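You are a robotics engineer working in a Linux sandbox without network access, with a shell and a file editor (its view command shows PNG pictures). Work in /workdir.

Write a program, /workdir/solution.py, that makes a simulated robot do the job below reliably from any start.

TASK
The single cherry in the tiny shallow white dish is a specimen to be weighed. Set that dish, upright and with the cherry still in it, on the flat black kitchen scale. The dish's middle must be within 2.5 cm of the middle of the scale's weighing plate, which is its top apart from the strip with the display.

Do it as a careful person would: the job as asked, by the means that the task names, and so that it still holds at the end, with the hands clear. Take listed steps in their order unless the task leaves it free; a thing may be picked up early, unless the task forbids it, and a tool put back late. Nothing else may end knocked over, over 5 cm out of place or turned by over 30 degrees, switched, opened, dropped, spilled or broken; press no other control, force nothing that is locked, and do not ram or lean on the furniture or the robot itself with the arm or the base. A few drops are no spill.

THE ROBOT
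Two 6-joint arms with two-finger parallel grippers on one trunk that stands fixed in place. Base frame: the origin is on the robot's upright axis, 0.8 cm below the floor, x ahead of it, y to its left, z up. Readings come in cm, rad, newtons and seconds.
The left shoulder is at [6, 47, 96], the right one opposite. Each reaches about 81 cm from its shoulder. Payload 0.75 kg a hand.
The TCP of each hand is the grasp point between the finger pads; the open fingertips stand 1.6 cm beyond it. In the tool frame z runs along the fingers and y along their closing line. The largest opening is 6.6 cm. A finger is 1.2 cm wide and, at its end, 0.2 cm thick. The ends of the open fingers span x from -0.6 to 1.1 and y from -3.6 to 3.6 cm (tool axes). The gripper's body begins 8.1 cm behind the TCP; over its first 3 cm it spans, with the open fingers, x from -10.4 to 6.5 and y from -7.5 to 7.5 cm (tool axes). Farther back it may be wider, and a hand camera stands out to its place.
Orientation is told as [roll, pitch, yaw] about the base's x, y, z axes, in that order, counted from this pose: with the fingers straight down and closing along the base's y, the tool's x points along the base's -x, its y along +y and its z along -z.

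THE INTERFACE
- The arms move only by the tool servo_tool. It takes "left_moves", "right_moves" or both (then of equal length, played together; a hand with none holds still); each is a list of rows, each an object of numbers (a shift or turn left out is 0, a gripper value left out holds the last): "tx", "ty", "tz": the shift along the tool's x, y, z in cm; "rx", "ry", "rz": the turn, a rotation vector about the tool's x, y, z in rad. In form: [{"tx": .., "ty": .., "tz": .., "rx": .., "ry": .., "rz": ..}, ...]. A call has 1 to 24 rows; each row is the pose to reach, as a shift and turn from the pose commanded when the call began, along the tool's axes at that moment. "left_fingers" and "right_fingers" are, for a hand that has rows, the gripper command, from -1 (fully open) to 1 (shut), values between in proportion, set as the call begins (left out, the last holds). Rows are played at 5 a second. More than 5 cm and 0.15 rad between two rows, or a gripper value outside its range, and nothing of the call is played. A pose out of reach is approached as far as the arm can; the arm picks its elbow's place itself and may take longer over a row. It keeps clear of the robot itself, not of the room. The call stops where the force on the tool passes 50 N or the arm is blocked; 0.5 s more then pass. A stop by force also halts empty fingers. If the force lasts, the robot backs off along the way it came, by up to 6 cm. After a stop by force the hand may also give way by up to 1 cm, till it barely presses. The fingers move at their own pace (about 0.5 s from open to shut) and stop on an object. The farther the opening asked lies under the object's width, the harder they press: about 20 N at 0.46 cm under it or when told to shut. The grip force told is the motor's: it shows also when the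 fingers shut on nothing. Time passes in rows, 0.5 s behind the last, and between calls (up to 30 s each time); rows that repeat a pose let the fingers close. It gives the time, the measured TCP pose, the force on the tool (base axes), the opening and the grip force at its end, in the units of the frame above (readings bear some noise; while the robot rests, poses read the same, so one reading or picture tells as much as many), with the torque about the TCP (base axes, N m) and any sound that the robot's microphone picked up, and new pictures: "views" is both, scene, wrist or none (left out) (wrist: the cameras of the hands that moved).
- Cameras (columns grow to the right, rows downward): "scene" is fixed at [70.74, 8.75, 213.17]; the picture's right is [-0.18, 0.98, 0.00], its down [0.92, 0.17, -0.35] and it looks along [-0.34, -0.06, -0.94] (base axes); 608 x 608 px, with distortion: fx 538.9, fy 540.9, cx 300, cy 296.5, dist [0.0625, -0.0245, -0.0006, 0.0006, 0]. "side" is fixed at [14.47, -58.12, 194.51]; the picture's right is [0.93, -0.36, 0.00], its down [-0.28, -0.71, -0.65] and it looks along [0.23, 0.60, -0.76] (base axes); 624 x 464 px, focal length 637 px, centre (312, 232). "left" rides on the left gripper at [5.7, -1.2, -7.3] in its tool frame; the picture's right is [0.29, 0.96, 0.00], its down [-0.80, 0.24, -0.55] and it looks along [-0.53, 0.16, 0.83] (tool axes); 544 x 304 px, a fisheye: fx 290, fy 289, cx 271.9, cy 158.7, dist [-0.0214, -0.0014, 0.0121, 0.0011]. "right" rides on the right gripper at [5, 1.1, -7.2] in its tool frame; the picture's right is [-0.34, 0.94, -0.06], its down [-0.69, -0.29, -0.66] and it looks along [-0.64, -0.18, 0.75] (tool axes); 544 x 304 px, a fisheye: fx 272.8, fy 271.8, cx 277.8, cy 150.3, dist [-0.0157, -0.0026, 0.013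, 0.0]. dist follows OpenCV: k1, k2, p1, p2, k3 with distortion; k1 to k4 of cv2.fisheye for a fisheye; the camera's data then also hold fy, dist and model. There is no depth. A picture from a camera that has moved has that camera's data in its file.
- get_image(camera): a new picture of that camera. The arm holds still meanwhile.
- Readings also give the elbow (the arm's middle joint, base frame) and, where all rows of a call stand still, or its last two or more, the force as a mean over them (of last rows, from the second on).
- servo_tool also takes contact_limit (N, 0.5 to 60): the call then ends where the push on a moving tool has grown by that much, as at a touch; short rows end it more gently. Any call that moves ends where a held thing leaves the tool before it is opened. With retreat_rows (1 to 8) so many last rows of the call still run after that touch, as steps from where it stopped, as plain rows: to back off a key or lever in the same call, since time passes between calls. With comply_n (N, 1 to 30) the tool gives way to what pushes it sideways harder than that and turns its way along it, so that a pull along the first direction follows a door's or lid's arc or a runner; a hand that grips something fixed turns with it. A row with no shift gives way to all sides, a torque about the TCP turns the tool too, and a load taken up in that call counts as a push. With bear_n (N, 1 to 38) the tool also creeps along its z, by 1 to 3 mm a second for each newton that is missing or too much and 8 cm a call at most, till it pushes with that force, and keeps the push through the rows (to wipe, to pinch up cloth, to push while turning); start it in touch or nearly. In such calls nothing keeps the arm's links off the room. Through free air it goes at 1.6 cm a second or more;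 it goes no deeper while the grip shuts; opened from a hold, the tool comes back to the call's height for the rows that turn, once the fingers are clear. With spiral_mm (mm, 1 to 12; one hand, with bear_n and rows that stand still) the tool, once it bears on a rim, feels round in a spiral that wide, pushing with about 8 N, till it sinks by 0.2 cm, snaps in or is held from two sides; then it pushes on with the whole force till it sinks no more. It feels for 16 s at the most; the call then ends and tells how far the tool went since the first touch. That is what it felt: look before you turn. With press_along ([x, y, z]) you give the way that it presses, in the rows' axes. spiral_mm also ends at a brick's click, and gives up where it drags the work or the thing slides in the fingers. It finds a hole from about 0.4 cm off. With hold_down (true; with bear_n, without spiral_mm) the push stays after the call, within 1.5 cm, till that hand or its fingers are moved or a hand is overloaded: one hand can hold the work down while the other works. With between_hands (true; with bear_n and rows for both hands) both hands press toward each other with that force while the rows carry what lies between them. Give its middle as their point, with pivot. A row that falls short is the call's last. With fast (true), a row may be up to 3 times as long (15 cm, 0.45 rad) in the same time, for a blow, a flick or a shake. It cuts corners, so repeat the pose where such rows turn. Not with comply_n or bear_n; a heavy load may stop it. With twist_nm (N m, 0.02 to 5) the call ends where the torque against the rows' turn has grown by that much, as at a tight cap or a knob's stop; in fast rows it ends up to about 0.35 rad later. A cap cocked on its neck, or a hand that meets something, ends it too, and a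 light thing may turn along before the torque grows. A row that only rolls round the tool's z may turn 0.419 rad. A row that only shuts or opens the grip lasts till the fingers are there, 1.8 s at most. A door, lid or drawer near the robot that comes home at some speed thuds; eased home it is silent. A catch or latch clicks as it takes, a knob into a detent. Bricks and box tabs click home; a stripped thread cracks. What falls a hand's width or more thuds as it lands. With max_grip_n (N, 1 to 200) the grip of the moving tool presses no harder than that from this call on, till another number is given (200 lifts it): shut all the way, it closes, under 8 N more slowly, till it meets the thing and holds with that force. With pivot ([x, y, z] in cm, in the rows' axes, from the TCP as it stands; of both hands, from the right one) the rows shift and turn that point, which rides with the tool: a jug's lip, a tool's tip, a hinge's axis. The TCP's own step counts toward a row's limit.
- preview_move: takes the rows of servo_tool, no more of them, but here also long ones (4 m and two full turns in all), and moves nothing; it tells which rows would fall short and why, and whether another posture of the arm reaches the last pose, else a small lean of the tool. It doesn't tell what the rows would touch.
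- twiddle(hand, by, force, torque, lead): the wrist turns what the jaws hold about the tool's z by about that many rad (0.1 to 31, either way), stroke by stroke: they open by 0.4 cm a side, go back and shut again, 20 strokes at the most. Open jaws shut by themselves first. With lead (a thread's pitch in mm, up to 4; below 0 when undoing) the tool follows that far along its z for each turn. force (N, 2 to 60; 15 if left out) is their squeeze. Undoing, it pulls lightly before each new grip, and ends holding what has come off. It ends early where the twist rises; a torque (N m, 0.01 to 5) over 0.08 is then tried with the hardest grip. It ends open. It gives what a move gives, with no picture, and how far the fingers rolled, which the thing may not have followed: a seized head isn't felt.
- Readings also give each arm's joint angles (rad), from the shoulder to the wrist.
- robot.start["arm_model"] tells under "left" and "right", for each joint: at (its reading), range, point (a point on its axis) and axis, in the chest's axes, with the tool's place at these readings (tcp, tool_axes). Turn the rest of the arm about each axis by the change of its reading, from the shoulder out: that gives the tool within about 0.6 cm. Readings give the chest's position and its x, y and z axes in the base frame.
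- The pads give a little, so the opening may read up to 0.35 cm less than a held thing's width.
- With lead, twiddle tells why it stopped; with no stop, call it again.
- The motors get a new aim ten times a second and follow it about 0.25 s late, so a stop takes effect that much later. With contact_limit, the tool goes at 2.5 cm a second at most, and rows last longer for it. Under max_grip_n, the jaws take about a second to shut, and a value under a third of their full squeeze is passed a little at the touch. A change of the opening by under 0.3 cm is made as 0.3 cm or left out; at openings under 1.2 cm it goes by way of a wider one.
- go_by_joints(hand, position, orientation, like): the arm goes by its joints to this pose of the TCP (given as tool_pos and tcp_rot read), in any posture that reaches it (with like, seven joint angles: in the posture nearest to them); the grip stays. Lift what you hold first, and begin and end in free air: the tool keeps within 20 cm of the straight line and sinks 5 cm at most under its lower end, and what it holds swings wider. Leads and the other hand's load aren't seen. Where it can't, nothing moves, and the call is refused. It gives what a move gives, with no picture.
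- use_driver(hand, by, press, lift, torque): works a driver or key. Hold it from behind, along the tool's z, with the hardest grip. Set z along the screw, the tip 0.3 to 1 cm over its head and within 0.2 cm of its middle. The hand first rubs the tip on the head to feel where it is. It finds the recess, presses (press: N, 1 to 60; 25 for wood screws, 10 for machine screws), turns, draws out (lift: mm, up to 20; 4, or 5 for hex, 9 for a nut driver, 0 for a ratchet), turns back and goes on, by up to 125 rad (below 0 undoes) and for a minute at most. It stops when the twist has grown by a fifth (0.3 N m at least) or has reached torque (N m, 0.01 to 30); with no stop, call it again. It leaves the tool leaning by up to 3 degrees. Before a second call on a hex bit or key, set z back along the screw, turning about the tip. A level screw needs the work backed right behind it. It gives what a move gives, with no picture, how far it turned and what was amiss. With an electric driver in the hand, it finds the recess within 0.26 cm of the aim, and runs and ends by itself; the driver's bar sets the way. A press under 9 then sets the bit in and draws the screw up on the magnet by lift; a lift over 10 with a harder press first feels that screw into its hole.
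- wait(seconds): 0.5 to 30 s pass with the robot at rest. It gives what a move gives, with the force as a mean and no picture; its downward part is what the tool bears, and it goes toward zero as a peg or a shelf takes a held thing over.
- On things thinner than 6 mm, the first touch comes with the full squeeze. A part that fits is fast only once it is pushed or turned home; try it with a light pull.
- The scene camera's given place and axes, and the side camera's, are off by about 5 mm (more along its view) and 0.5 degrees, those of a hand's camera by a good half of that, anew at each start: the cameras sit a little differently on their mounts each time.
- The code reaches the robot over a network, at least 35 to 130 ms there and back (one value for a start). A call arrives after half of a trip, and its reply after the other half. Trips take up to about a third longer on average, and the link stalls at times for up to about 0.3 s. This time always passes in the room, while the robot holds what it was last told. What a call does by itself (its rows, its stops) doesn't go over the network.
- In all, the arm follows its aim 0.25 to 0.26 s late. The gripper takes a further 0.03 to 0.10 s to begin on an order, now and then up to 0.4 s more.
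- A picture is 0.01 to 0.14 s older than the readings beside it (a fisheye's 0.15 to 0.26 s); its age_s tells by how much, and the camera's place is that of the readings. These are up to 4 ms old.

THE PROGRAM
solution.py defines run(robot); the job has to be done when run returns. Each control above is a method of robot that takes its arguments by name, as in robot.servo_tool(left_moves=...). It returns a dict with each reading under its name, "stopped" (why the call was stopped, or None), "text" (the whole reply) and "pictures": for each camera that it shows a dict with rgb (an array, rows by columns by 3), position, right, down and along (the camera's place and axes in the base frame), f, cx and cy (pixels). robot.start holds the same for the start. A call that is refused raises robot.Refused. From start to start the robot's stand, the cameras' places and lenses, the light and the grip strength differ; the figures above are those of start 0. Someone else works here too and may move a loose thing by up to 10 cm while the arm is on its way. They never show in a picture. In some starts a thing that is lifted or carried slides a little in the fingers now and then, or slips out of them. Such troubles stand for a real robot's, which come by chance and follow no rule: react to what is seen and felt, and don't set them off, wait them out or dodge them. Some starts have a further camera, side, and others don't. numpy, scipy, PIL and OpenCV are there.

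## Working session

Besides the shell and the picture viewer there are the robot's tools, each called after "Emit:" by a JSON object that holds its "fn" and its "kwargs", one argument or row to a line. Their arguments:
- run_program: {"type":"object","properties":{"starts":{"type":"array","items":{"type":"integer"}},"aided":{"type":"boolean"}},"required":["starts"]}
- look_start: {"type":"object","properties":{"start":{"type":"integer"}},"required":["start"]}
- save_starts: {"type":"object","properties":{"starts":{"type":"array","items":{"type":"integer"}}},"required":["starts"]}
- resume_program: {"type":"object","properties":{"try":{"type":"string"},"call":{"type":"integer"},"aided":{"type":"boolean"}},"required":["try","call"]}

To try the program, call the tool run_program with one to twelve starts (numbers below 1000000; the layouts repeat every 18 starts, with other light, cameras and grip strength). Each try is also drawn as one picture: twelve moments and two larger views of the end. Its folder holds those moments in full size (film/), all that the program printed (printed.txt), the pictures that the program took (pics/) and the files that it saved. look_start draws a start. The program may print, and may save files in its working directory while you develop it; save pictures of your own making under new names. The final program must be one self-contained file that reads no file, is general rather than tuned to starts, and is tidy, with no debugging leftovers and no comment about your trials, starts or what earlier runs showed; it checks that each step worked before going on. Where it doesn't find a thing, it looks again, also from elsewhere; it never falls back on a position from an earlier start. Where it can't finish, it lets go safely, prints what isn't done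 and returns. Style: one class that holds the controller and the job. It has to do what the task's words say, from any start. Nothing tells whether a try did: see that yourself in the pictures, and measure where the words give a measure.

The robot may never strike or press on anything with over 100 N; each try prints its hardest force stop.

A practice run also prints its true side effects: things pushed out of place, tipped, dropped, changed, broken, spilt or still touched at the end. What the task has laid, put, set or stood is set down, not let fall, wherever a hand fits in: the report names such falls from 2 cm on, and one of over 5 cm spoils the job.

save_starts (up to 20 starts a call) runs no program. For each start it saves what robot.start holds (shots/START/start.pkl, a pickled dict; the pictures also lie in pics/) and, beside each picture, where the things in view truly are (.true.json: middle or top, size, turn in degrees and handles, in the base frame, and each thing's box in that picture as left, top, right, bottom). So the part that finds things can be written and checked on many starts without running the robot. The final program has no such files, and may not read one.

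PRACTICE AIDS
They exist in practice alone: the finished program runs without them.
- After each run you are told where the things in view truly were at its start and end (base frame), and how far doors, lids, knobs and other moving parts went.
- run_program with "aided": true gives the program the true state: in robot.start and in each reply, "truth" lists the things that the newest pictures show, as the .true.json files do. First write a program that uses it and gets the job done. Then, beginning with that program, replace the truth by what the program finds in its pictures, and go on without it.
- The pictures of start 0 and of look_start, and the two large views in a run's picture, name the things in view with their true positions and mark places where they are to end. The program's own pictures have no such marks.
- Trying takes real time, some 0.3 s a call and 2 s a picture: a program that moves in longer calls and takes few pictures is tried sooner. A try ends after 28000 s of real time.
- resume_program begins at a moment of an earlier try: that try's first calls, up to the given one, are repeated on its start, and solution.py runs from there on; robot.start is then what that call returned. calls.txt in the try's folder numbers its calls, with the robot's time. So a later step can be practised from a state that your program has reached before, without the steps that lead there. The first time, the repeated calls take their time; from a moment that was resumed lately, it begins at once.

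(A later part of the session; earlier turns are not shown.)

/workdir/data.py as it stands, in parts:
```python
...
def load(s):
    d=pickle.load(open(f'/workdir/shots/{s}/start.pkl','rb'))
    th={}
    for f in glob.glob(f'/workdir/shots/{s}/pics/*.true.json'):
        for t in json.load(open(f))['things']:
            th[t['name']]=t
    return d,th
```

Emit:
{"fn": "run_program", "kwargs": {
  "starts": [2,0],
  "aided": true
}}

```text
start 2: the program ran to its end; ended at 34 s after 21 calls; force stops 0; side effects: none; picture: runs/004_start2/film.png
truly, at the start (base frame, cm): salt dish middle [53.3, 2.5, 103.5], turned 78.0 degrees; kitchen scale pan top [52.8, 19.3, 104.1], turned -134.0 degrees; kitchen scale tare button middle [41.2, 22.6, 104.3], slid to -0.0 (shut 0.0, open 0.2); postcard middle [55.9, 34.9, 102.3], turned -44.0 degrees; postcard middle [62.6, 40.4, 108.1], turned -44.0 degrees; postcard middle [63.4, 41.2, 108.1], turned -44.0 degrees; postcard middle [64.3, 42.1, 108.1], turned -44.0 degrees; postcard rack middle [63.5, 41.3, 106.3], turned -134.0 degrees; kitchen scale middle [51.5, 20.6, 103.2], turned -134.0 degrees; memo pencil middle [65.9, 57.9, 128.4], turned -162.0 degrees; seed booklet cover middle [70.5, 45.8, 108.8], turned to 0.0 degrees (shut 0.0, open 175.0); seed booklet middle [71.0, 45.5, 108.8], turned -134.0 degrees; receipt book cover middle [72.5, 43.9, 109.4], turned to -0.0 degrees (shut 0.0, open 175.0); receipt book middle [72.9, 43.6, 109.5], turned -134.0 degrees
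truly, at the end (base frame, cm): salt dish middle [52.7, 19.3, 105.3], turned 91.0 degrees; kitchen scale pan top [53.3, 20.3, 104.1], turned -129.0 degrees; kitchen scale tare button middle [41.4, 22.7, 104.3], slid to -0.0 (shut 0.0, open 0.2); cherry middle [53.6, 20.1, 105.7], turned -114.0 degrees; kitchen scale middle [51.8, 21.5, 103.2], turned -129.0 degrees; postcard middle [55.9, 34.9, 102.3], turned -44.0 degrees; postcard middle [62.6, 40.4, 108.1], turned -44.0 degrees; postcard middle [63.4, 41.2, 108.1], turned -44.0 degrees; postcard middle [64.3, 42.1, 108.1], turned -44.0 degrees; postcard rack middle [63.5, 41.3, 106.3], turned -134.0 degrees; strawberry middle [70.6, 4.2, 104.7], turned 105.0 degrees; seed booklet cover middle [70.5, 45.8, 108.8], turned to 0.0 degrees (shut 0.0, open 175.0); seed booklet middle [71.0, 45.5, 108.8], turned -134.0 degrees; receipt book cover middle [72.5, 43.9, 109.4], turned to -0.0 degrees (shut 0.0, open 175.0); receipt book middle [72.9, 43.6, 109.5], turned -134.0 degrees; strawberry middle [72.7, 5.4, 104.1], turned -25.0 degrees
truly, parts that move: kitchen scale tare button slides from 0 (shut) to 2 (open) mm: -0 at the start, -0 to -0 on the way, -0 at the end; seed booklet cover turns from 0 (shut) to 175 (open) degrees: 0 at the start, 0 to 0 on the way, 0 at the end; receipt book cover turns from 0 (shut) to 175 (open) degrees: -0 at the start, -0 to -0 on the way, -0 at the end; sideboard cutlery drawer slides from 0 (shut) to 310 (open) mm: 0 at the start, 0 to 0 on the way, 0 at the end
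.0, 0.0], [0.0, 1.0, 0.0], [0.0, 0.0, 1.0]]
swing t 7.3 pos [ 27.42  26.49 117.43] err [-0.43  0.05  0.13] [ 0.6 -0.8  0.6] F [-8.3, 9.0, -13.7] open 6.58 0.0 None ([53.3, 2.5, 103.5], 0)
look1 t 9.7 pos [ 45.07   6.09 117.51] err [-0.15 -0.2  -0.1 ] [ 0.1 -0.  -0.3] F [-10.4, 9.9, -6.6] open 6.58 0.1 None ([53.3, 2.5, 103.5], 0)
look2 t 11.3 pos [ 48.85   2.88 110.91] err [ 0.03 -0.01  0.25] [-0.  -0.1 -0.4] F [-5.9, 4.6, 1.0] open 6.58 0.0 None ([53.3, 2.5, 103.5], 0)
look3 t 12.5 pos [ 49.93   1.78 108.06] err [ 0.08 -0.15  0.32] [-0.  -0.1 -0.1] F [2.5, -3.2, 8.6] open 6.58 0.0 None ([53.3, 2.5, 103.5], 0)
look4 t 13.7 pos [ 50.01   1.87 107.32] err [ 0.16 -0.06 -0.42] [ 0.3 -0.1  0.3] F [5.8, -5.9, 8.1] open 2.37 0.0 None ([53.3, 2.5, 103.5], 0)
down t 15.2 pos [ 50.34   1.44 105.06] err [-0.03 -0.    0.52] [-0.4 -0.1  0.1] F [2.9, -2.9, 7.4] open 2.37 0.0 None ([53.3, 2.5, 103.5], 0)
down2 t 16.4 pos [ 50.38   1.4  104.6 ] err [ 0.01 -0.04  0.06] [-0.2  0.1  0.1] F [0.6, -0.9, 3.3] open 2.37 0.0 None ([53.3, 2.5, 103.5], 0)
shut t 17.8 pos [ 50.47   1.34 104.53] err [ 0.09 -0.06 -0.07] [-0.2 -0.5 -0.1] F [-2.5, 2.3, 2.7] open 0.37 27.8 None ([53.3, 2.4, 103.7], 4)
lift t 19.8 pos [ 49.4    2.56 105.28] err [ 0.39 -0.15 -2.75] [2.1 2.  0.2] F [18.7, -18.1, 2.8] open 0.37 28.0 None ([52.2, 3.6, 104.3], 3)
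carry t 23.0 pos [ 50.25  17.56 108.3 ] err [-0.04  0.01  0.37] [-0.7  0.3 -0.5] F [17.2, -11.4, 3.4] open 0.37 28.0 None ([52.8, 19.3, 107.4], 3)
lower1.0 t 24.2 pos [ 50.32  17.8  107.56] err [0.03 0.25 0.23] [-0.2 -0.3  0.2] F [14.6, -9.0, 4.7] open 0.37 27.6 None ([52.8, 19.6, 106.7], 4)
lower0.6 t 25.4 pos [ 50.23  17.58 107.47] err [-0.06  0.03  0.54] [-0.4 -0.5  0.3] F [10.7, -5.6, 6.0] open 0.37 27.9 None ([52.7, 19.4, 106.5], 4)
lower0.2 t 26.6 pos [ 50.17  17.58 107.19] err [-0.12  0.03  0.66] [-0.2 -0.5 -0. ] F [5.5, -4.6, 5.5] open 0.37 28.2 None ([52.7, 19.4, 106.3], 4)
lower-0.2 t 27.9 pos [ 50.1   17.43 106.62] err [-0.19 -0.12  0.49] [-0.5 -0.4 -0.4] F [-0.1, -1.5, 6.4] open 0.37 28.1 None ([52.6, 19.2, 105.7], 4)
open t 29.3 pos [ 50.08  17.46 106.53] err [-0.02  0.03 -0.09] [ 0.   0.  -0.1] F [2.0, -4.0, 6.6] open 1.97 0.0 None ([52.7, 19.3, 105.3], 0)
away t 31.7 pos [ 48.8   18.65 110.16] err [ 0.35  0.01 -2.27] [1.4 1.9 0.4] F [2.1, -1.1, -7.4] open 1.97 0.1 None ([52.7, 19.3, 105.3], 0)
away2 t 33.5 pos [ 40.9   23.22 121.14] err [-0.18  0.23  0.3 ] [-0.2 -0.1 -0. ] F [1.7, -0.5, -9.5] open 1.97 0.2 None ([52.7, 19.3, 105.3], 0)

start 0: the program ran to its end; ended at 34 s after 21 calls; force stops 0; side effects: none; picture: runs/004_start0/film.png
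truly, at the start (base frame, cm): salt dish middle [41.9, -13.9, 108.2], turned 32.0 degrees; kitchen scale pan top [53.9, -1.5, 108.9], turned -180.0 degrees; strawberry middle [40.2, -37.5, 110.2], turned 13.0 degrees; strawberry middle [42.7, -37.8, 108.9], turned -77.0 degrees; strawberry middle [40.3, -34.8, 109.1], turned 13.0 degrees; dessert bowl middle [42.9, -35.2, 110.1], turned 123.0 degrees; strawberry middle [45.1, -37.8, 109.9], turned -123.0 degrees; strawberry middle [43.1, -35.3, 109.7], turned 102.0 degrees; strawberry middle [40.7, -32.2, 110.3], turned 64.0 degrees; strawberry middle [45.5, -35.5, 108.9], turned -77.0 degrees; strawberry middle [43.0, -32.6, 109.0], turned 152.0 degrees; strawberry middle [45.6, -33.0, 109.8], turned 106.0 degrees; russet apple middle [53.4, -54.3, 110.4], turned 160.0 degrees; half baguette middle [55.6, -48.7, 121.1]; glass fruit bowl middle [57.8, -54.3, 112.9], turned 59.0 degrees; strawberry middle [53.2, -30.2, 109.8], turned -3.0 degrees
truly, at the end (base frame, cm): salt dish middle [53.5, -1.1, 110.1], turned 34.0 degrees; kitchen scale pan top [53.9, -1.5, 108.9], turned -180.0 degrees; cherry middle [53.7, -1.1, 110.5], turned -166.0 degrees; kitchen scale middle [53.9, 0.4, 107.9], turned -180.0 degrees; kitchen scale tare button middle [48.1, 9.5, 109.0], slid to -0.0 (shut 0.0, open 0.2); strawberry middle [55.4, -25.5, 109.5], turned 59.0 degrees; strawberry middle [54.1, -27.8, 109.0], turned -90.0 degrees; strawberry middle [57.8, -26.2, 108.9], turned -71.0 degrees; strawberry middle [40.7, -32.2, 110.3], turned 64.0 degrees; strawberry middle [53.2, -30.2, 109.8], turned -3.0 degrees; dessert bowl middle [56.6, -28.8, 110.1], turned 67.0 degrees; strawberry middle [43.0, -32.6, 109.0], turned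 152.0 degrees; strawberry middle [45.6, -33.0, 109.8], turned 106.0 degrees; strawberry middle [56.4, -28.9, 108.9], turned -6.0 degrees; strawberry middle [60.3, -27.6, 109.7], turned 135.0 degrees; strawberry middle [55.5, -31.5, 109.1], turned 87.0 degrees
truly, parts that move: kitchen scale tare button slides from 0 (shut) to 2 (open) mm: -0 at the start, -0 to -0 on the way, -0 at the end; sideboard cutlery drawer slides from 0 (shut) to 318 (open) mm: 0 at the start, 0 to 0 on the way, 0 at the end
 [0.0, 0.0, 1.0]]
swing t 7.2 pos [ 27.92 -26.81 122.11] err [-0.14 -0.15  0.11] [-0.1 -0.4 -0.5] F [-7.8, -8.8, -15.4] open 6.59 0.1 None ([41.9, -13.9, 108.2], 0)
look1 t 9.6 pos [ 34.11 -16.96 121.48] err [ 0.41  0.59 -0.83] [-1.2  0.9 -0. ] F [7.8, 11.1, 10.9] open 6.59 0.1 None ([41.9, -13.9, 108.2], 0)
look2 t 11.0 pos [ 36.8  -14.48 116.57] err [-0.53 -0.28  1.21] [ 0.8 -1.2  0.4] F [-0.7, 1.2, 7.0] open 6.59 0.1 None ([41.9, -13.9, 108.2], 0)
look3 t 12.3 pos [ 38.38 -13.25 112.53] err [ 0.01 -0.01  0.09] [ 0.2  0.  -0.1] F [0.2, 1.3, 6.8] open 6.59 0.1 None ([41.9, -13.9, 108.2], 0)
look4 t 13.5 pos [ 38.47 -13.27 112.39] err [ 0.1  -0.03 -0.05] [ 0.  -0.1 -0.1] F [-1.3, -2.4, 1.3] open 2.44 0.2 None ([41.9, -13.9, 108.2], 0)
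down t 15.3 pos [ 38.87 -12.6  109.29] err [-0.02  0.16  0.05] [0.  0.3 0.2] F [1.0, 1.1, 7.8] open 2.44 0.0 None ([41.9, -13.9, 108.2], 0)
down2 t 16.5 pos [ 39.01 -12.67 109.15] err [ 0.12  0.09 -0.09] [ 0.1  0.1 -0.2] F [0.2, 1.9, 5.9] open 2.44 0.1 None ([41.9, -13.9, 108.2], 0)
shut t 17.9 pos [ 39.03 -12.65 109.14] err [ 0.02  0.02 -0.01] [ 0.1 -0.  -0. ] F [1.9, 3.5, 7.7] open 0.44 20.0 None ([41.4, -13.3, 108.3], 3)
lift t 19.8 pos [ 37.79 -14.06 110.69] err [ 0.23 -0.05 -1.95] [-1.7  1.6 -0.3] F [1.5, 2.1, -9.2] open 0.44 20.1 None ([40.2, -14.9, 109.9], 3)
carry t 23.4 pos [ 50.65  -0.19 114.57] err [-0.36  0.1   1.93] [ 0.9 -1.   0.3] F [-19.8, -21.1, -15.7] open 0.44 19.9 None ([53.0, -1.0, 113.7], 4)
lower1.0 t 25.0 pos [ 51.24  -0.16 111.15] err [ 0.23  0.13 -0.89] [-0.7  0.4  0.1] F [13.3, 15.9, 10.2] open 0.44 20.2 None ([53.5, -0.9, 110.2], 3)
lower0.6 t 26.2 pos [ 51.22  -0.23 111.11] err [ 0.21  0.06 -0.53] [-0.2  0.3 -0.1] F [21.3, 22.6, 12.5] open 0.44 20.1 None ([53.5, -1.0, 110.2], 3)
lower0.2 t 27.3 pos [ 51.16  -0.31 111.1 ] err [ 0.15 -0.02 -0.14] [ 0.  -0.2 -0.1] F [21.9, 22.8, 12.6] open 0.44 20.2 None ([53.5, -1.0, 110.3], 3)
lower-0.2 t 28.5 pos [ 51.12  -0.35 111.1 ] err [ 0.11 -0.06  0.26] [-0.  -0.2 -0.2] F [15.7, 15.0, 6.9] open 0.44 19.7 None ([53.4, -1.1, 110.3], 3)
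open t 29.9 pos [ 50.94  -0.26 110.76] err [-0.18  0.09 -0.34] [-0.1  0.6  0.3] F [17.1, 19.6, 8.1] open 2.04 0.0 None ([53.5, -1.0, 110.1], 0)
away t 32.2 pos [ 49.3   -1.87 117.38] err [-0.17 -0.11  0.22] [ 0.1  0.  -0.2] F [-3.3, -5.0, -9.0] open 2.04 0.0 None ([53.5, -1.1, 110.1], 0)
away2 t 33.8 pos [ 43.42  -7.56 125.5 ] err [ 0.12  0.05 -0.13] [-0. -0. -0.] F [17.3, 18.2, 18.4] open 2.04 0.0 None ([53.5, -1.1, 110.1], 0)
```

```bash
cd /workdir; ls runs/004_start2 runs/004_start2/*/; cat > sheet.py <<'E'
import pickle,sys,cv2,numpy as np
from PIL import Image
log=pickle.load(open(sys.argv[1]+'/log.pkl','rb')); tags=sys.argv[2].split(',')
ims=[]
for t,r in log:
    if t in tags:
        for k,p in r['pictures'].items():
            if k in('left','right'):
                im=p['rgb'].copy(); cv2.putText(im,t,(5,20),0,.6,(255,255,0),2); ims.append(im)
ims+=[ims[0]*0]*(-len(ims)%3)
Image.fromarray(np.vstack([np.hstack(ims[i:i+3]) for i in range(0,len(ims),3)])).save('pics/sheet.png')
E
python3 sheet.py runs/004_start2 open2.4,open0,look1,look2,look3,look4,down2,shut,lift,carry,away,away2
```

```text
runs/004_start2:
calls.txt
film
film.png
log.pkl
pics
printed.txt
solution.py

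runs/004_start2/film/:
00_0s.png
01_5s.png
02_10s.png
03_15s.png
04_16s.png
05_18s.png
06_20s.png
07_23s.png
08_29s.png
09_32s.png
10_34s.png
11_34s.png

runs/004_start2/pics/:
000_left.json
000_left.png
000_right.json
000_right.png
000_scene.json
000_scene.png
000_side.json
000_side.png
001_left.json
001_left.png
002_left.json
002_left.png
003_left.json
003_left.png
004_left.json
004_left.png
007_left.json
007_left.png
007_scene.json
007_scene.png
008_left.json
008_left.png
009_left.json
009_left.png
010_left.json
010_left.png
011_left.json
011_left.png
013_left.json
013_left.png
013_scene.json
013_scene.png
014_left.json
014_left.png
014_scene.json
014_scene.png
015_left.json
015_left.png
015_scene.json
015_scene.png
016_left.json
016_left.png
016_scene.json
016_scene.png
017_left.json
017_left.png
018_left.json
018_left.png
019_left.json
019_left.png
020_left.json
020_left.png
021_left.json
021_left.png
023_left.json
023_left.png
023_scene.json
023_scene.png
024_left.json
024_left.png
024_scene.json
024_scene.png
```

View /workdir/pics/sheet.png

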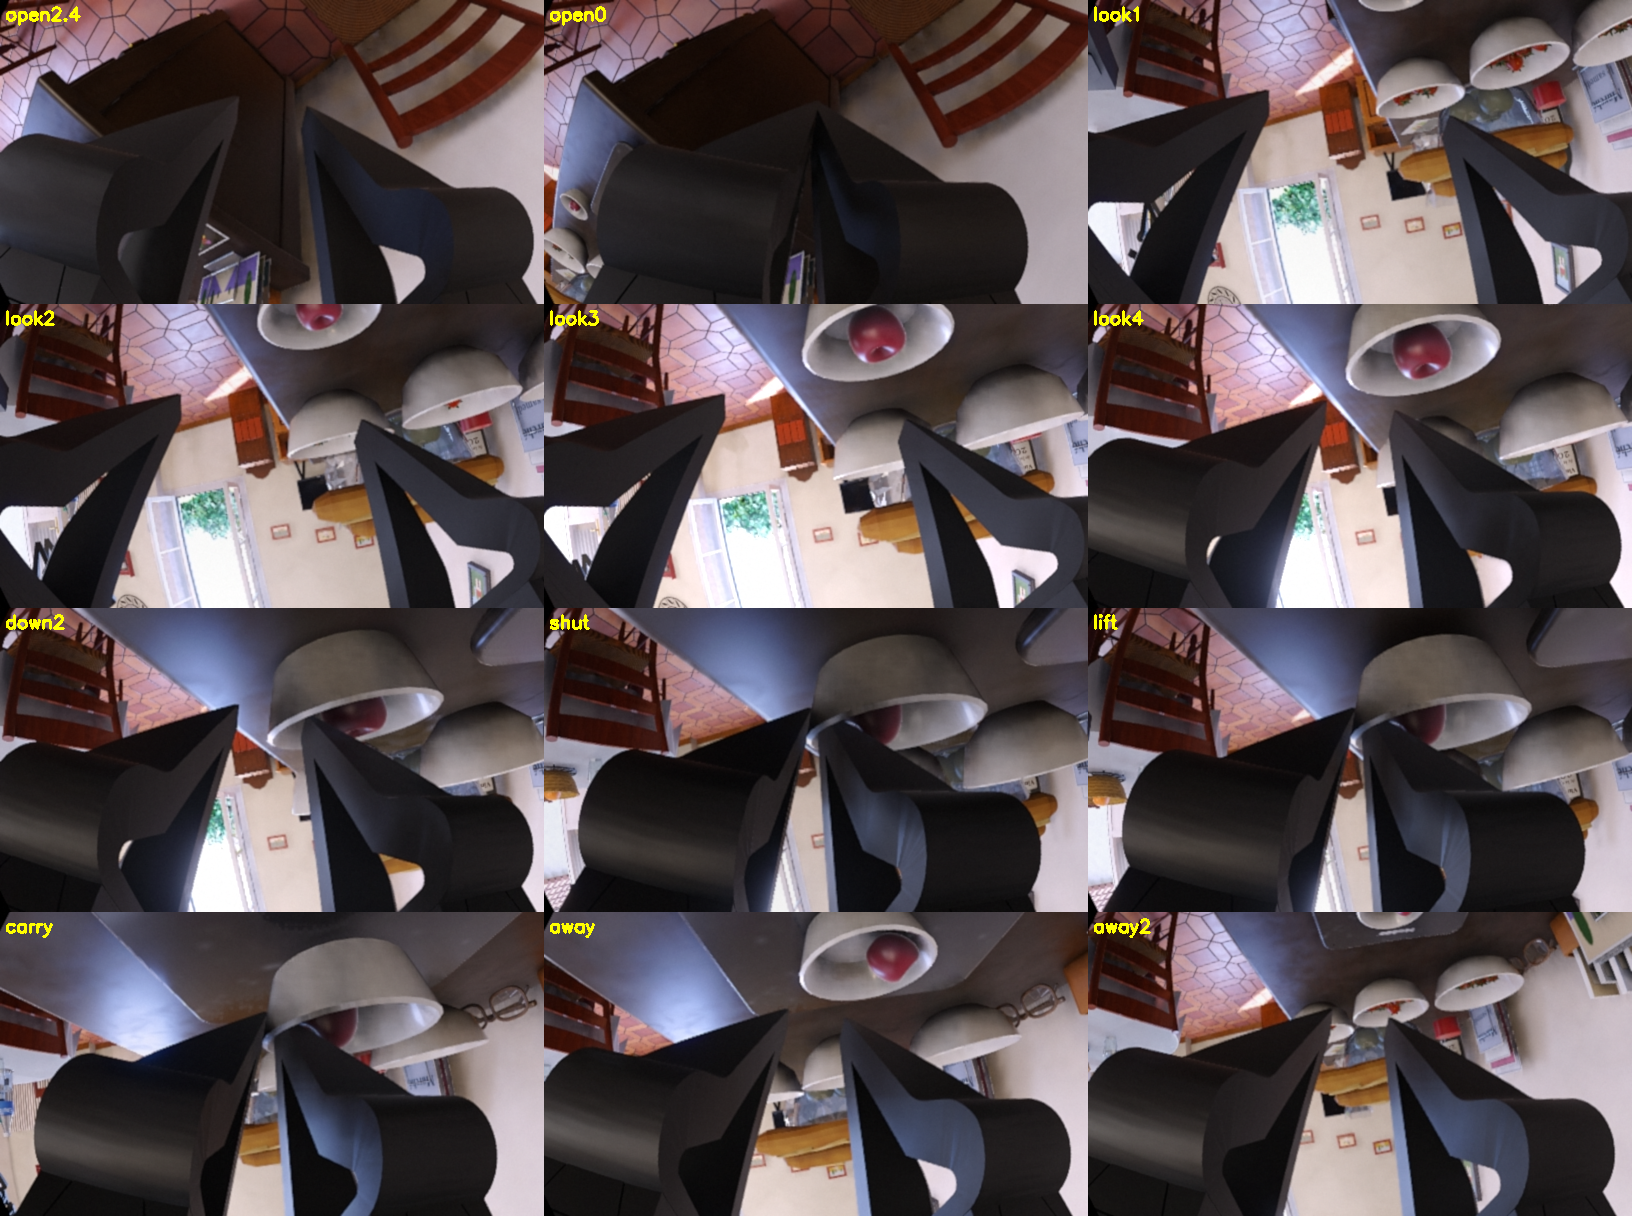

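View /workdir/runs/004_start2/film.png

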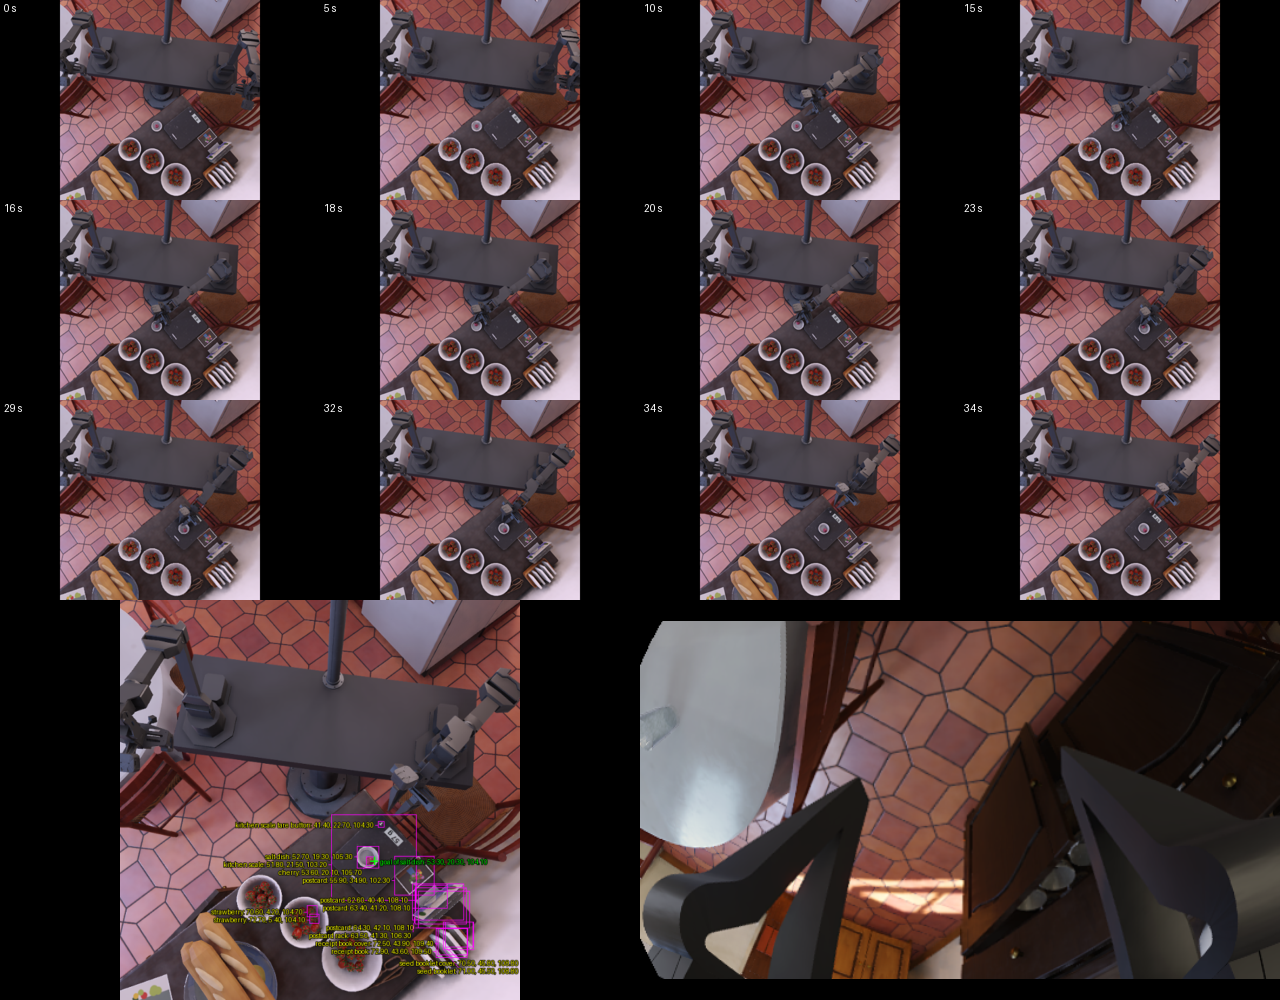

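```bash
cd /workdir; head -c 600 runs/004_start2/calls.txt; cat > kin.py <<'E'
import numpy as np
from scipy.spatial.transform import Rotation as Rot
DOWN=np.diag([-1.,1,-1]); UP=np.array([0,0,1.])
SH={'left':np.array([6,47,96.]),'right':np.array([6,-47,96.])}
L1,L2,L3=30.585,30.0,19.98
def rz(a): return Rot.from_rotvec([0,0,a]).as_matrix()
def ry(a): return Rot.from_rotvec([0,a,0]).as_matrix()
TOOL=np.array([[0,0,1.],[0,1,0],[-1,0,0]])
def fk(h,q):
    A=rz(q[0])@ry(q[1]); B=A@ry(q[2]); R=B@Rot.from_euler('XYX',q[3:]).as_matrix()@TOOL
    return SH[h]+L1*A[:,0]+L2*B[:,0]+L3*R[:,2],R
def ik(h,p,R):
    w=p-L3*R[:,2]-SH[h]; d=np.linalg.norm(w)
    e=np.arccos(np.clip((d*d-L1*L1-L2*L2)/(2*L1*L2),-1,1))
    q0=np.arctan2(w[1],w[0]); q1=-np.arcsin(w[2]/d)-np.arctan2(L2*np.sin(e),L1+L2*np.cos(e))
    return np.r_[q0,q1,e,Rot.from_matrix((rz(q0)@ry(q1+e)).T@R@TOOL.T).as_euler('XYX')]
def pose(r,h): return np.array(r[h+'_tool_pos']), Rot.from_euler('xyz',r[h+'_tcp_rot']).as_matrix()@DOWN
E
python3 - <<'E'
from kin import *
import pickle
np.set_printoptions(precision=3,suppress=True,linewidth=200)
for run,h in(('004_start2','left'),('004_start0','right')):
  for t,r in pickle.load(open(f'runs/{run}/log.pkl','rb'))[4:14:2]:
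    j=np.array(r[h+'_joint angles'])[[0,1,3,4,5,6]]
    if h=='left': j=j*[-1,1,1,-1,1,-1]
    print(t,ik(h,*pose(r,h)),ik(h,*pose(r,h))-j)
E
cat kin.py > solution.py; cat >> solution.py <<'E'
import pickle
def run(robot):
    np.set_printoptions(precision=1,suppress=True,linewidth=200)
    h='left'; now=robot.start; cp,cR=pose(now,h); log=[]
    qc=ik(h,cp,cR); qm=qc.copy()
    def go(q,n,hold=1):
        nonlocal cp,cR,qc,qm
        rows=[]
        for i in range(1,n+1+hold):
            p,R=fk(h,qc+(q-qc)*min(i,n)/n)
            rows.append(dict(zip(('tx','ty','tz','rx','ry','rz'),map(float,np.r_[cR.T@(p-cp),Rot.from_matrix(cR.T@R).as_rotvec()]))))
        now=robot.servo_tool(left_moves=rows); cp,cR=p,R
        m=ik(h,*pose(now,h))
        print(now['clock'],'dc',(q-qc)*1e3,'dm',(m-qm)*1e3,'off',(q-m)*1e3,(pose(now,h)[0]-cp),now[h+'_force'],now['stopped'])
        qc,qm=q,m; log.append((q,m,now))
    R=rz(-.6)@ry(-.7)@DOWN; p=SH[h]+rz(-.6)[:,0]*62+UP*18
    go(ik(h,cp+UP*4,cR),3)
    go(ik(h,p,R),16); go(qc,1); go(qc,1)
    for dz in (-2,-4,-3.5,-3,-2.5,-2,-1.5,-1,0,1,1,0.5,0,-.5,-1,-1.5,-2,-3,-3): go(ik(h,p+UP*dz,R),2)
    for s in (1,1,1,1,1,-1,-1,-1,-1,-1): go(qc+s*np.array([.01,0,0,.01,.01,.01]),1)
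    pickle.dump(log,open('log.pkl','wb'))
E
```

```text
1 1.4 s servo_tool
2 2.8 s servo_tool
3 3.9 s servo_tool
4 5.1 s servo_tool
5 7.3 s servo_tool
6 9.7 s servo_tool
7 11.3 s servo_tool
8 12.5 s servo_tool
9 13.7 s servo_tool
10 15.2 s servo_tool
11 16.4 s servo_tool
12 17.8 s servo_tool
13 19.8 s servo_tool
14 23.0 s servo_tool
15 24.2 s servo_tool
16 25.4 s servo_tool
17 26.6 s servo_tool
18 27.9 s servo_tool
19 29.3 s servo_tool
20 31.7 s servo_tool
21 33.5 s servo_tool
open0 [ 0.001 -1.771  1.31  -0.004  2.057  0.003] [ 0.001 -1.375 -0.196 -0.001 -0.001  0.   ]
look1 [-0.825 -1.108  0.828  0.055  1.068  0.304] [ 0.001 -1.377 -0.193 -0.001 -0.004 -0.001]
look3 [-0.812 -0.9    0.827  0.052  0.859  0.301] [ 0.001 -1.375 -0.194 -0.004 -0.001  0.001]
down [-0.811 -0.885  0.904  0.057  0.761  0.289] [ 0.001 -1.375 -0.194  0.001 -0.002 -0.002]
shut [-0.811 -0.879  0.912  0.06   0.745  0.29 ] [ 0.001 -1.375 -0.196  0.001 -0.    -0.001]
open0 [-0.007 -1.772  1.306 -0.     2.058 -0.007] [-0.    -1.374 -0.197 -0.    -0.    -0.   ]
look1 [ 0.858 -1.605  1.286 -0.09   1.135 -0.257] [-0.001 -1.376 -0.196  0.001 -0.001  0.001]
look3 [ 0.832 -1.484  1.478 -0.085  0.793 -0.25 ] [ 0.001 -1.376 -0.196 -0.001 -0.001  0.003]
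down [ 0.831 -1.45   1.547 -0.086  0.696 -0.247] [ 0.    -1.373 -0.198  0.001  0.001 -0.001]
shut [ 0.831 -1.45   1.554 -0.097  0.684 -0.235] [-0.    -1.375 -0.197  0.001 -0.     0.001]
```

Emit:
{"fn": "run_program", "kwargs": {
  "starts": [7,43],
  "aided": true
}}

```text
start 7: the program ran to its end; ended at 40 s after 33 calls; force stops 0; side effects: none; picture: runs/005_start7/film.png
truly, at the start (base frame, cm): salt dish middle [37.9, -13.5, 95.7], turned 26.0 degrees; kitchen scale pan top [49.9, -3.6, 96.3], turned 174.0 degrees; strawberry middle [35.1, -29.7, 97.6], turned 58.0 degrees; strawberry middle [34.5, -32.0, 96.5], turned 7.0 degrees; strawberry middle [37.2, -30.3, 96.5], turned 145.0 degrees; strawberry middle [34.2, -34.4, 97.5], turned 7.0 degrees; dessert bowl middle [36.8, -32.7, 97.4], turned 117.0 degrees; strawberry middle [37.0, -32.7, 97.1], turned 96.0 degrees; strawberry middle [39.4, -30.9, 97.2], turned 100.0 degrees; cherry middle [37.9, -13.5, 96.0], turned 174.0 degrees; strawberry middle [36.4, -35.0, 96.4], turned -83.0 degrees; strawberry middle [39.1, -33.2, 96.4], turned -83.0 degrees; strawberry middle [38.5, -35.2, 97.3], turned -129.0 degrees; strawberry middle [46.3, -27.5, 97.2], turned 14.0 degrees; strawberry middle [46.9, -22.8, 96.9], turned 76.0 degrees; strawberry middle [46.4, -25.2, 96.4], turned -74.0 degrees
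truly, at the end (base frame, cm): salt dish middle [37.9, -13.5, 95.7], turned 26.0 degrees; kitchen scale pan top [49.9, -3.6, 96.3], turned 174.0 degrees; postcard middle [63.0, 3.0, 94.7], turned -96.0 degrees; kitchen scale tare button middle [45.7, 6.8, 96.4], slid to -0.0 (shut 0.0, open 0.2); postcard middle [70.8, 1.2, 100.0], turned -96.0 degrees; postcard middle [71.9, 1.1, 100.0], turned -96.0 degrees; strawberry middle [35.1, -29.7, 97.6], turned 58.0 degrees; kitchen scale middle [50.1, -1.9, 95.5], turned 174.0 degrees; postcard middle [73.1, 1.0, 100.0], turned -96.0 degrees; postcard rack middle [72.0, 1.1, 98.3], turned 174.0 degrees; strawberry middle [34.5, -32.0, 96.5], turned 7.0 degrees; strawberry middle [37.2, -30.3, 96.5], turned 145.0 degrees; strawberry middle [34.2, -34.4, 97.5], turned 7.0 degrees; dessert bowl middle [36.8, -32.7, 97.4], turned 117.0 degrees; strawberry middle [37.0, -32.7, 97.1], turned 96.0 degrees; strawberry middle [39.4, -30.9, 97.2], turned 100.0 degrees
truly, parts that move: kitchen scale tare button slides from 0 (shut) to 2 (open) mm: -0 at the start, -0 to -0 on the way, -0 at the end
0.2  -1.4  35.3   0.2 -22.9  -0.3] off [  1.2 -46.1  13.7  -4.8 -11.6   0.9] [ 0.5 -0.4 -2.5] [28.0, -19.8, 12.8] None
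25.3 dc [  0.  -12.3  39.2  -0.  -26.9   0. ] dm [ -0.2 -17.7  51.6   0.2 -33.9  -0.4] off [  1.4 -40.7   1.3  -5.   -4.6   1.3] [ 0.5 -0.3 -2.5] [28.3, -18.9, 13.4] None
26.5 dc [  0.  -10.7  36.    0.  -25.3  -0. ] dm [  0.4  -5.6  25.4  -0.2 -19.8   0.3] off [  1.  -45.8  11.9  -4.7 -10.1   1. ] [ 0.5 -0.3 -2.5] [27.4, -17.7, 12.4] None
27.7 dc [  0.   -9.3  33.3  -0.  -24.1   0. ] dm [ -0.4 -12.   35.6   0.3 -25.6  -0.6] off [  1.4 -43.1   9.7  -5.   -8.6   1.5] [ 0.5 -0.3 -2.4] [21.3, -14.6, 7.4] None
28.9 dc [  0.  -15.3  60.5   0.  -45.2  -0. ] dm [ -0.1 -15.9  63.9   0.2 -46.   -0.3] off [  1.5 -42.5   6.3  -5.2  -7.8   1.9] [ 0.4 -0.3 -2.5] [26.1, -17.5, 9.7] None
30.1 dc [0. 0. 0. 0. 0. 0.] dm [0. 0. 0. 0. 0. 0.] off [  1.5 -42.5   6.3  -5.2  -7.8   1.9] [ 0.4 -0.3 -2.5] [26.7, -17.0, 10.1] None
31.1 dc [10.  0.  0. 10. 10. 10.] dm [ 9.2 -1.4  3.8  1.1  7.4 14.1] off [  2.3 -41.    2.4   3.6  -5.2  -2.2] [ 0.3 -0.5 -2.5] [11.6, -8.7, 1.7] None
32.1 dc [10.  0.  0. 10. 10. 10.] dm [ 6.4  0.7 -1.5 20.1 11.2  2.5] off [  5.9 -41.8   4.   -6.4  -6.5   5.3] [ 0.3 -0.5 -2.5] [1.5, -0.6, -4.7] None
33.1 dc [10.  0.  0. 10. 10. 10.] dm [11.4 -3.1  7.4 14.   6.5 12. ] off [  4.5 -38.7  -3.4 -10.4  -2.9   3.3] [ 0.3 -0.3 -2.6] [6.1, -4.2, -3.1] None
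34.1 dc [10.  0.  0. 10. 10. 10.] dm [10.6  1.8 -3.6 -1.9 14.7 16.2] off [  3.9 -40.5   0.2   1.6  -7.7  -3. ] [ 0.2 -0.4 -2.6] [0.7, -0.8, -6.5] None
35.0 dc [10.  0.  0. 10. 10. 10.] dm [ 8.4 -1.5  0.4 16.7  2.9  0.5] off [  5.5 -39.   -0.2  -5.1  -0.6   6.5] [ 0.3 -0.5 -2.4] [15.9, -10.8, 3.8] None
36.0 dc [-10.   0.   0. -10. -10. -10.] dm [-4.5  1.9 -3.6 -7.   1.4 -0.9] off [  0.  -40.9   3.4  -8.1 -11.9  -2.5] [ 0.4 -0.1 -2.5] [3.1, -1.0, -4.2] None
37.0 dc [-10.   0.   0. -10. -10. -10.] dm [-10.8  -0.6  -0.3  -8.6  -6.5 -13.4] off [  0.9 -40.3   3.7  -9.4 -15.4   0.9] [ 0.3 -0.1 -2.5] [-2.9, 3.5, -7.2] None
38.0 dc [-10.   0.   0. -10. -10. -10.] dm [ -9.   -1.1   2.4 -13.7 -14.5  -3.3] off [ -0.2 -39.1   1.3  -5.7 -10.9  -5.8] [ 0.4 -0.1 -2.5] [8.7, -5.1, 0.1] None
39.0 dc [-10.   0.   0. -10. -10. -10.] dm [-12.5  -0.4   0.7  -1.3 -10.4 -18.8] off [  2.4 -38.7   0.6 -14.4 -10.5   3. ] [ 0.4 -0.1 -2.5] [9.5, -5.6, 0.9] None
40.0 dc [-10.   0.   0. -10. -10. -10.] dm [ -8.7  -1.3  -1.3 -14.4 -13.   -7.4] off [  1.1 -37.4   1.9 -10.   -7.5   0.4] [ 0.4 -0.1 -2.3] [22.5, -14.0, 8.0] None

start 43: the program ran to its end; ended at 39 s after 33 calls; force stops 0; side effects: none; picture: runs/005_start43/film.png
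truly, at the start (base frame, cm): salt dish middle [37.9, -13.5, 95.7], turned 26.0 degrees; kitchen scale pan top [49.9, -3.6, 96.3], turned 174.0 degrees; strawberry middle [35.1, -29.7, 97.6], turned 58.0 degrees; cherry middle [37.9, -13.5, 96.0], turned 174.0 degrees; strawberry middle [34.5, -32.0, 96.5], turned 7.0 degrees; strawberry middle [37.2, -30.3, 96.5], turned 145.0 degrees; dessert bowl middle [36.8, -32.7, 97.4], turned 117.0 degrees; strawberry middle [34.2, -34.4, 97.5], turned 7.0 degrees; strawberry middle [37.0, -32.7, 97.1], turned 96.0 degrees; strawberry middle [39.4, -30.9, 97.2], turned 100.0 degrees; strawberry middle [39.1, -33.2, 96.4], turned -83.0 degrees; strawberry middle [36.4, -35.0, 96.4], turned -83.0 degrees; strawberry middle [38.5, -35.2, 97.3], turned -129.0 degrees; strawberry middle [46.9, -22.8, 96.9], turned 76.0 degrees; strawberry middle [46.3, -27.5, 97.2], turned 14.0 degrees; strawberry middle [46.4, -25.2, 96.4], turned -74.0 degrees
truly, at the end (base frame, cm): salt dish middle [37.9, -13.5, 95.7], turned 26.0 degrees; kitchen scale pan top [49.9, -3.6, 96.3], turned 174.0 degrees; postcard middle [63.0, 3.0, 94.7], turned -96.0 degrees; kitchen scale tare button middle [45.7, 6.8, 96.4], slid to -0.0 (shut 0.0, open 0.2); postcard middle [70.8, 1.2, 100.0], turned -96.0 degrees; postcard middle [71.9, 1.1, 100.0], turned -96.0 degrees; strawberry middle [35.1, -29.7, 97.6], turned 58.0 degrees; kitchen scale middle [50.1, -1.9, 95.5], turned 174.0 degrees; postcard middle [73.1, 0.9, 100.0], turned -96.0 degrees; cherry middle [37.9, -13.5, 96.0], turned 174.0 degrees; postcard rack middle [72.0, 1.1, 98.3], turned 174.0 degrees; strawberry middle [34.5, -32.0, 96.5], turned 7.0 degrees; strawberry middle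 [37.2, -30.3, 96.5], turned 145.0 degrees; dessert bowl middle [36.8, -32.7, 97.4], turned 117.0 degrees; strawberry middle [34.2, -34.4, 97.5], turned 7.0 degrees; strawberry middle [37.0, -32.7, 97.1], turned 96.0 degrees
truly, parts that move: kitchen scale tare button slides from 0 (shut) to 2 (open) mm: -0 at the start, -0 to -0 on the way, -0 at the end
 62.5   0.2 -37.7  -0.6] off [  4.4 -40.9   4.8  -8.1  -7.9   6.1] [ 0.4 -0.4 -2.5] [27.5, -19.0, 13.0] None
24.6 dc [  0.  -12.3  39.2  -0.  -26.9   0. ] dm [  0.2  -5.3  23.1  -0.1 -17.8   0.1] off [  4.2 -47.9  21.   -8.  -17.1   6.1] [ 0.4 -0.4 -2.3] [27.0, -19.5, 12.9] None
25.7 dc [  0.  -10.7  36.    0.  -25.3  -0. ] dm [  0.2 -10.6  38.9  -0.1 -28.2  -0. ] off [  4.  -48.   18.1  -8.  -14.2   6.1] [ 0.5 -0.4 -2.4] [27.1, -19.8, 12.6] None
26.9 dc [  0.   -9.3  33.3  -0.  -24.1   0. ] dm [ -0.4  -5.7  28.9   0.3 -23.2  -0.6] off [  4.3 -51.6  22.5  -8.3 -15.    6.7] [ 0.5 -0.5 -2.5] [27.3, -18.4, 11.2] None
28.1 dc [  0.  -15.3  60.5   0.  -45.2  -0. ] dm [  1.5 -21.9  72.1  -0.8 -50.2   1.2] off [  2.8 -45.   10.9  -7.5  -9.9   5.5] [ 0.4 -0.4 -2.5] [25.7, -19.2, 9.7] None
29.2 dc [0. 0. 0. 0. 0. 0.] dm [0. 0. 0. 0. 0. 0.] off [  2.8 -45.   10.9  -7.5  -9.9   5.5] [ 0.4 -0.4 -2.5] [25.5, -19.2, 10.4] None
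30.3 dc [10.  0.  0. 10. 10. 10.] dm [ 8.8 -3.4  3.7  6.4  7.5 14.6] off [  4.1 -41.6   7.2  -3.9  -7.4   0.9] [ 0.3 -0.4 -2.4] [19.0, -13.4, 4.0] None
31.2 dc [10.  0.  0. 10. 10. 10.] dm [ 9.5 -1.7  5.  11.6 10.1  7.1] off [  4.6 -39.9   2.2  -5.5  -7.5   3.8] [ 0.3 -0.4 -2.5] [20.9, -14.0, 7.1] None
32.2 dc [10.  0.  0. 10. 10. 10.] dm [10.5  1.1 -2.5  5.6 13.3 16.5] off [  4.1 -41.    4.7  -1.1 -10.8  -2.8] [ 0.2 -0.4 -2.5] [-2.9, 1.2, -8.5] None
33.1 dc [10.  0.  0. 10. 10. 10.] dm [ 7.7 -1.4  2.3 17.1 -1.2  3.4] off [  6.4 -39.6   2.4  -8.2   0.3   3.8] [ 0.3 -0.5 -2.3] [13.4, -9.8, 3.8] None
34.1 dc [10.  0.  0. 10. 10. 10.] dm [10.2 -5.5 11.8 11.4  1.3  5.8] off [  6.2 -34.1  -9.4  -9.6   9.    8. ] [ 0.3 -0.4 -2.4] [25.0, -16.4, 7.9] None
35.0 dc [-10.   0.   0. -10. -10. -10.] dm [ -1.5   0.7  -2.5 -15.1   2.7   1.7] off [ -2.3 -34.8  -7.   -4.5  -3.7  -3.7] [ 0.4  0.  -2.5] [-0.4, 0.2, -5.1] None
36.0 dc [-10.   0.   0. -10. -10. -10.] dm [-11.4  -0.5  -6.   -9.3  -6.1 -11.2] off [ -0.9 -34.3  -1.   -5.2  -7.6  -2.5] [ 0.4 -0.1 -2.2] [11.2, -7.2, 3.0] None
37.0 dc [-10.   0.   0. -10. -10. -10.] dm [-12.3   1.4  -2.9  -5.   -9.6 -13.3] off [  1.4 -35.8   1.9 -10.2  -8.    0.8] [ 0.4 -0.1 -2.2] [10.3, -5.7, 1.6] None
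37.9 dc [-10.   0.   0. -10. -10. -10.] dm [ -7.9  -0.6  -4.9 -15.7  -0.9  -5.6] off [ -0.7 -35.2   6.7  -4.5 -17.2  -3.6] [ 0.3 -0.1 -2.1] [-6.0, 4.5, -7.1] None
38.9 dc [-10.   0.   0. -10. -10. -10.] dm [-12.    1.5  -6.  -10.8  -7.1 -13.1] off [  1.4 -36.7  12.8  -3.8 -20.1  -0.5] [ 0.2 -0.2 -2. ] [-7.6, 4.4, -7.9] None
```

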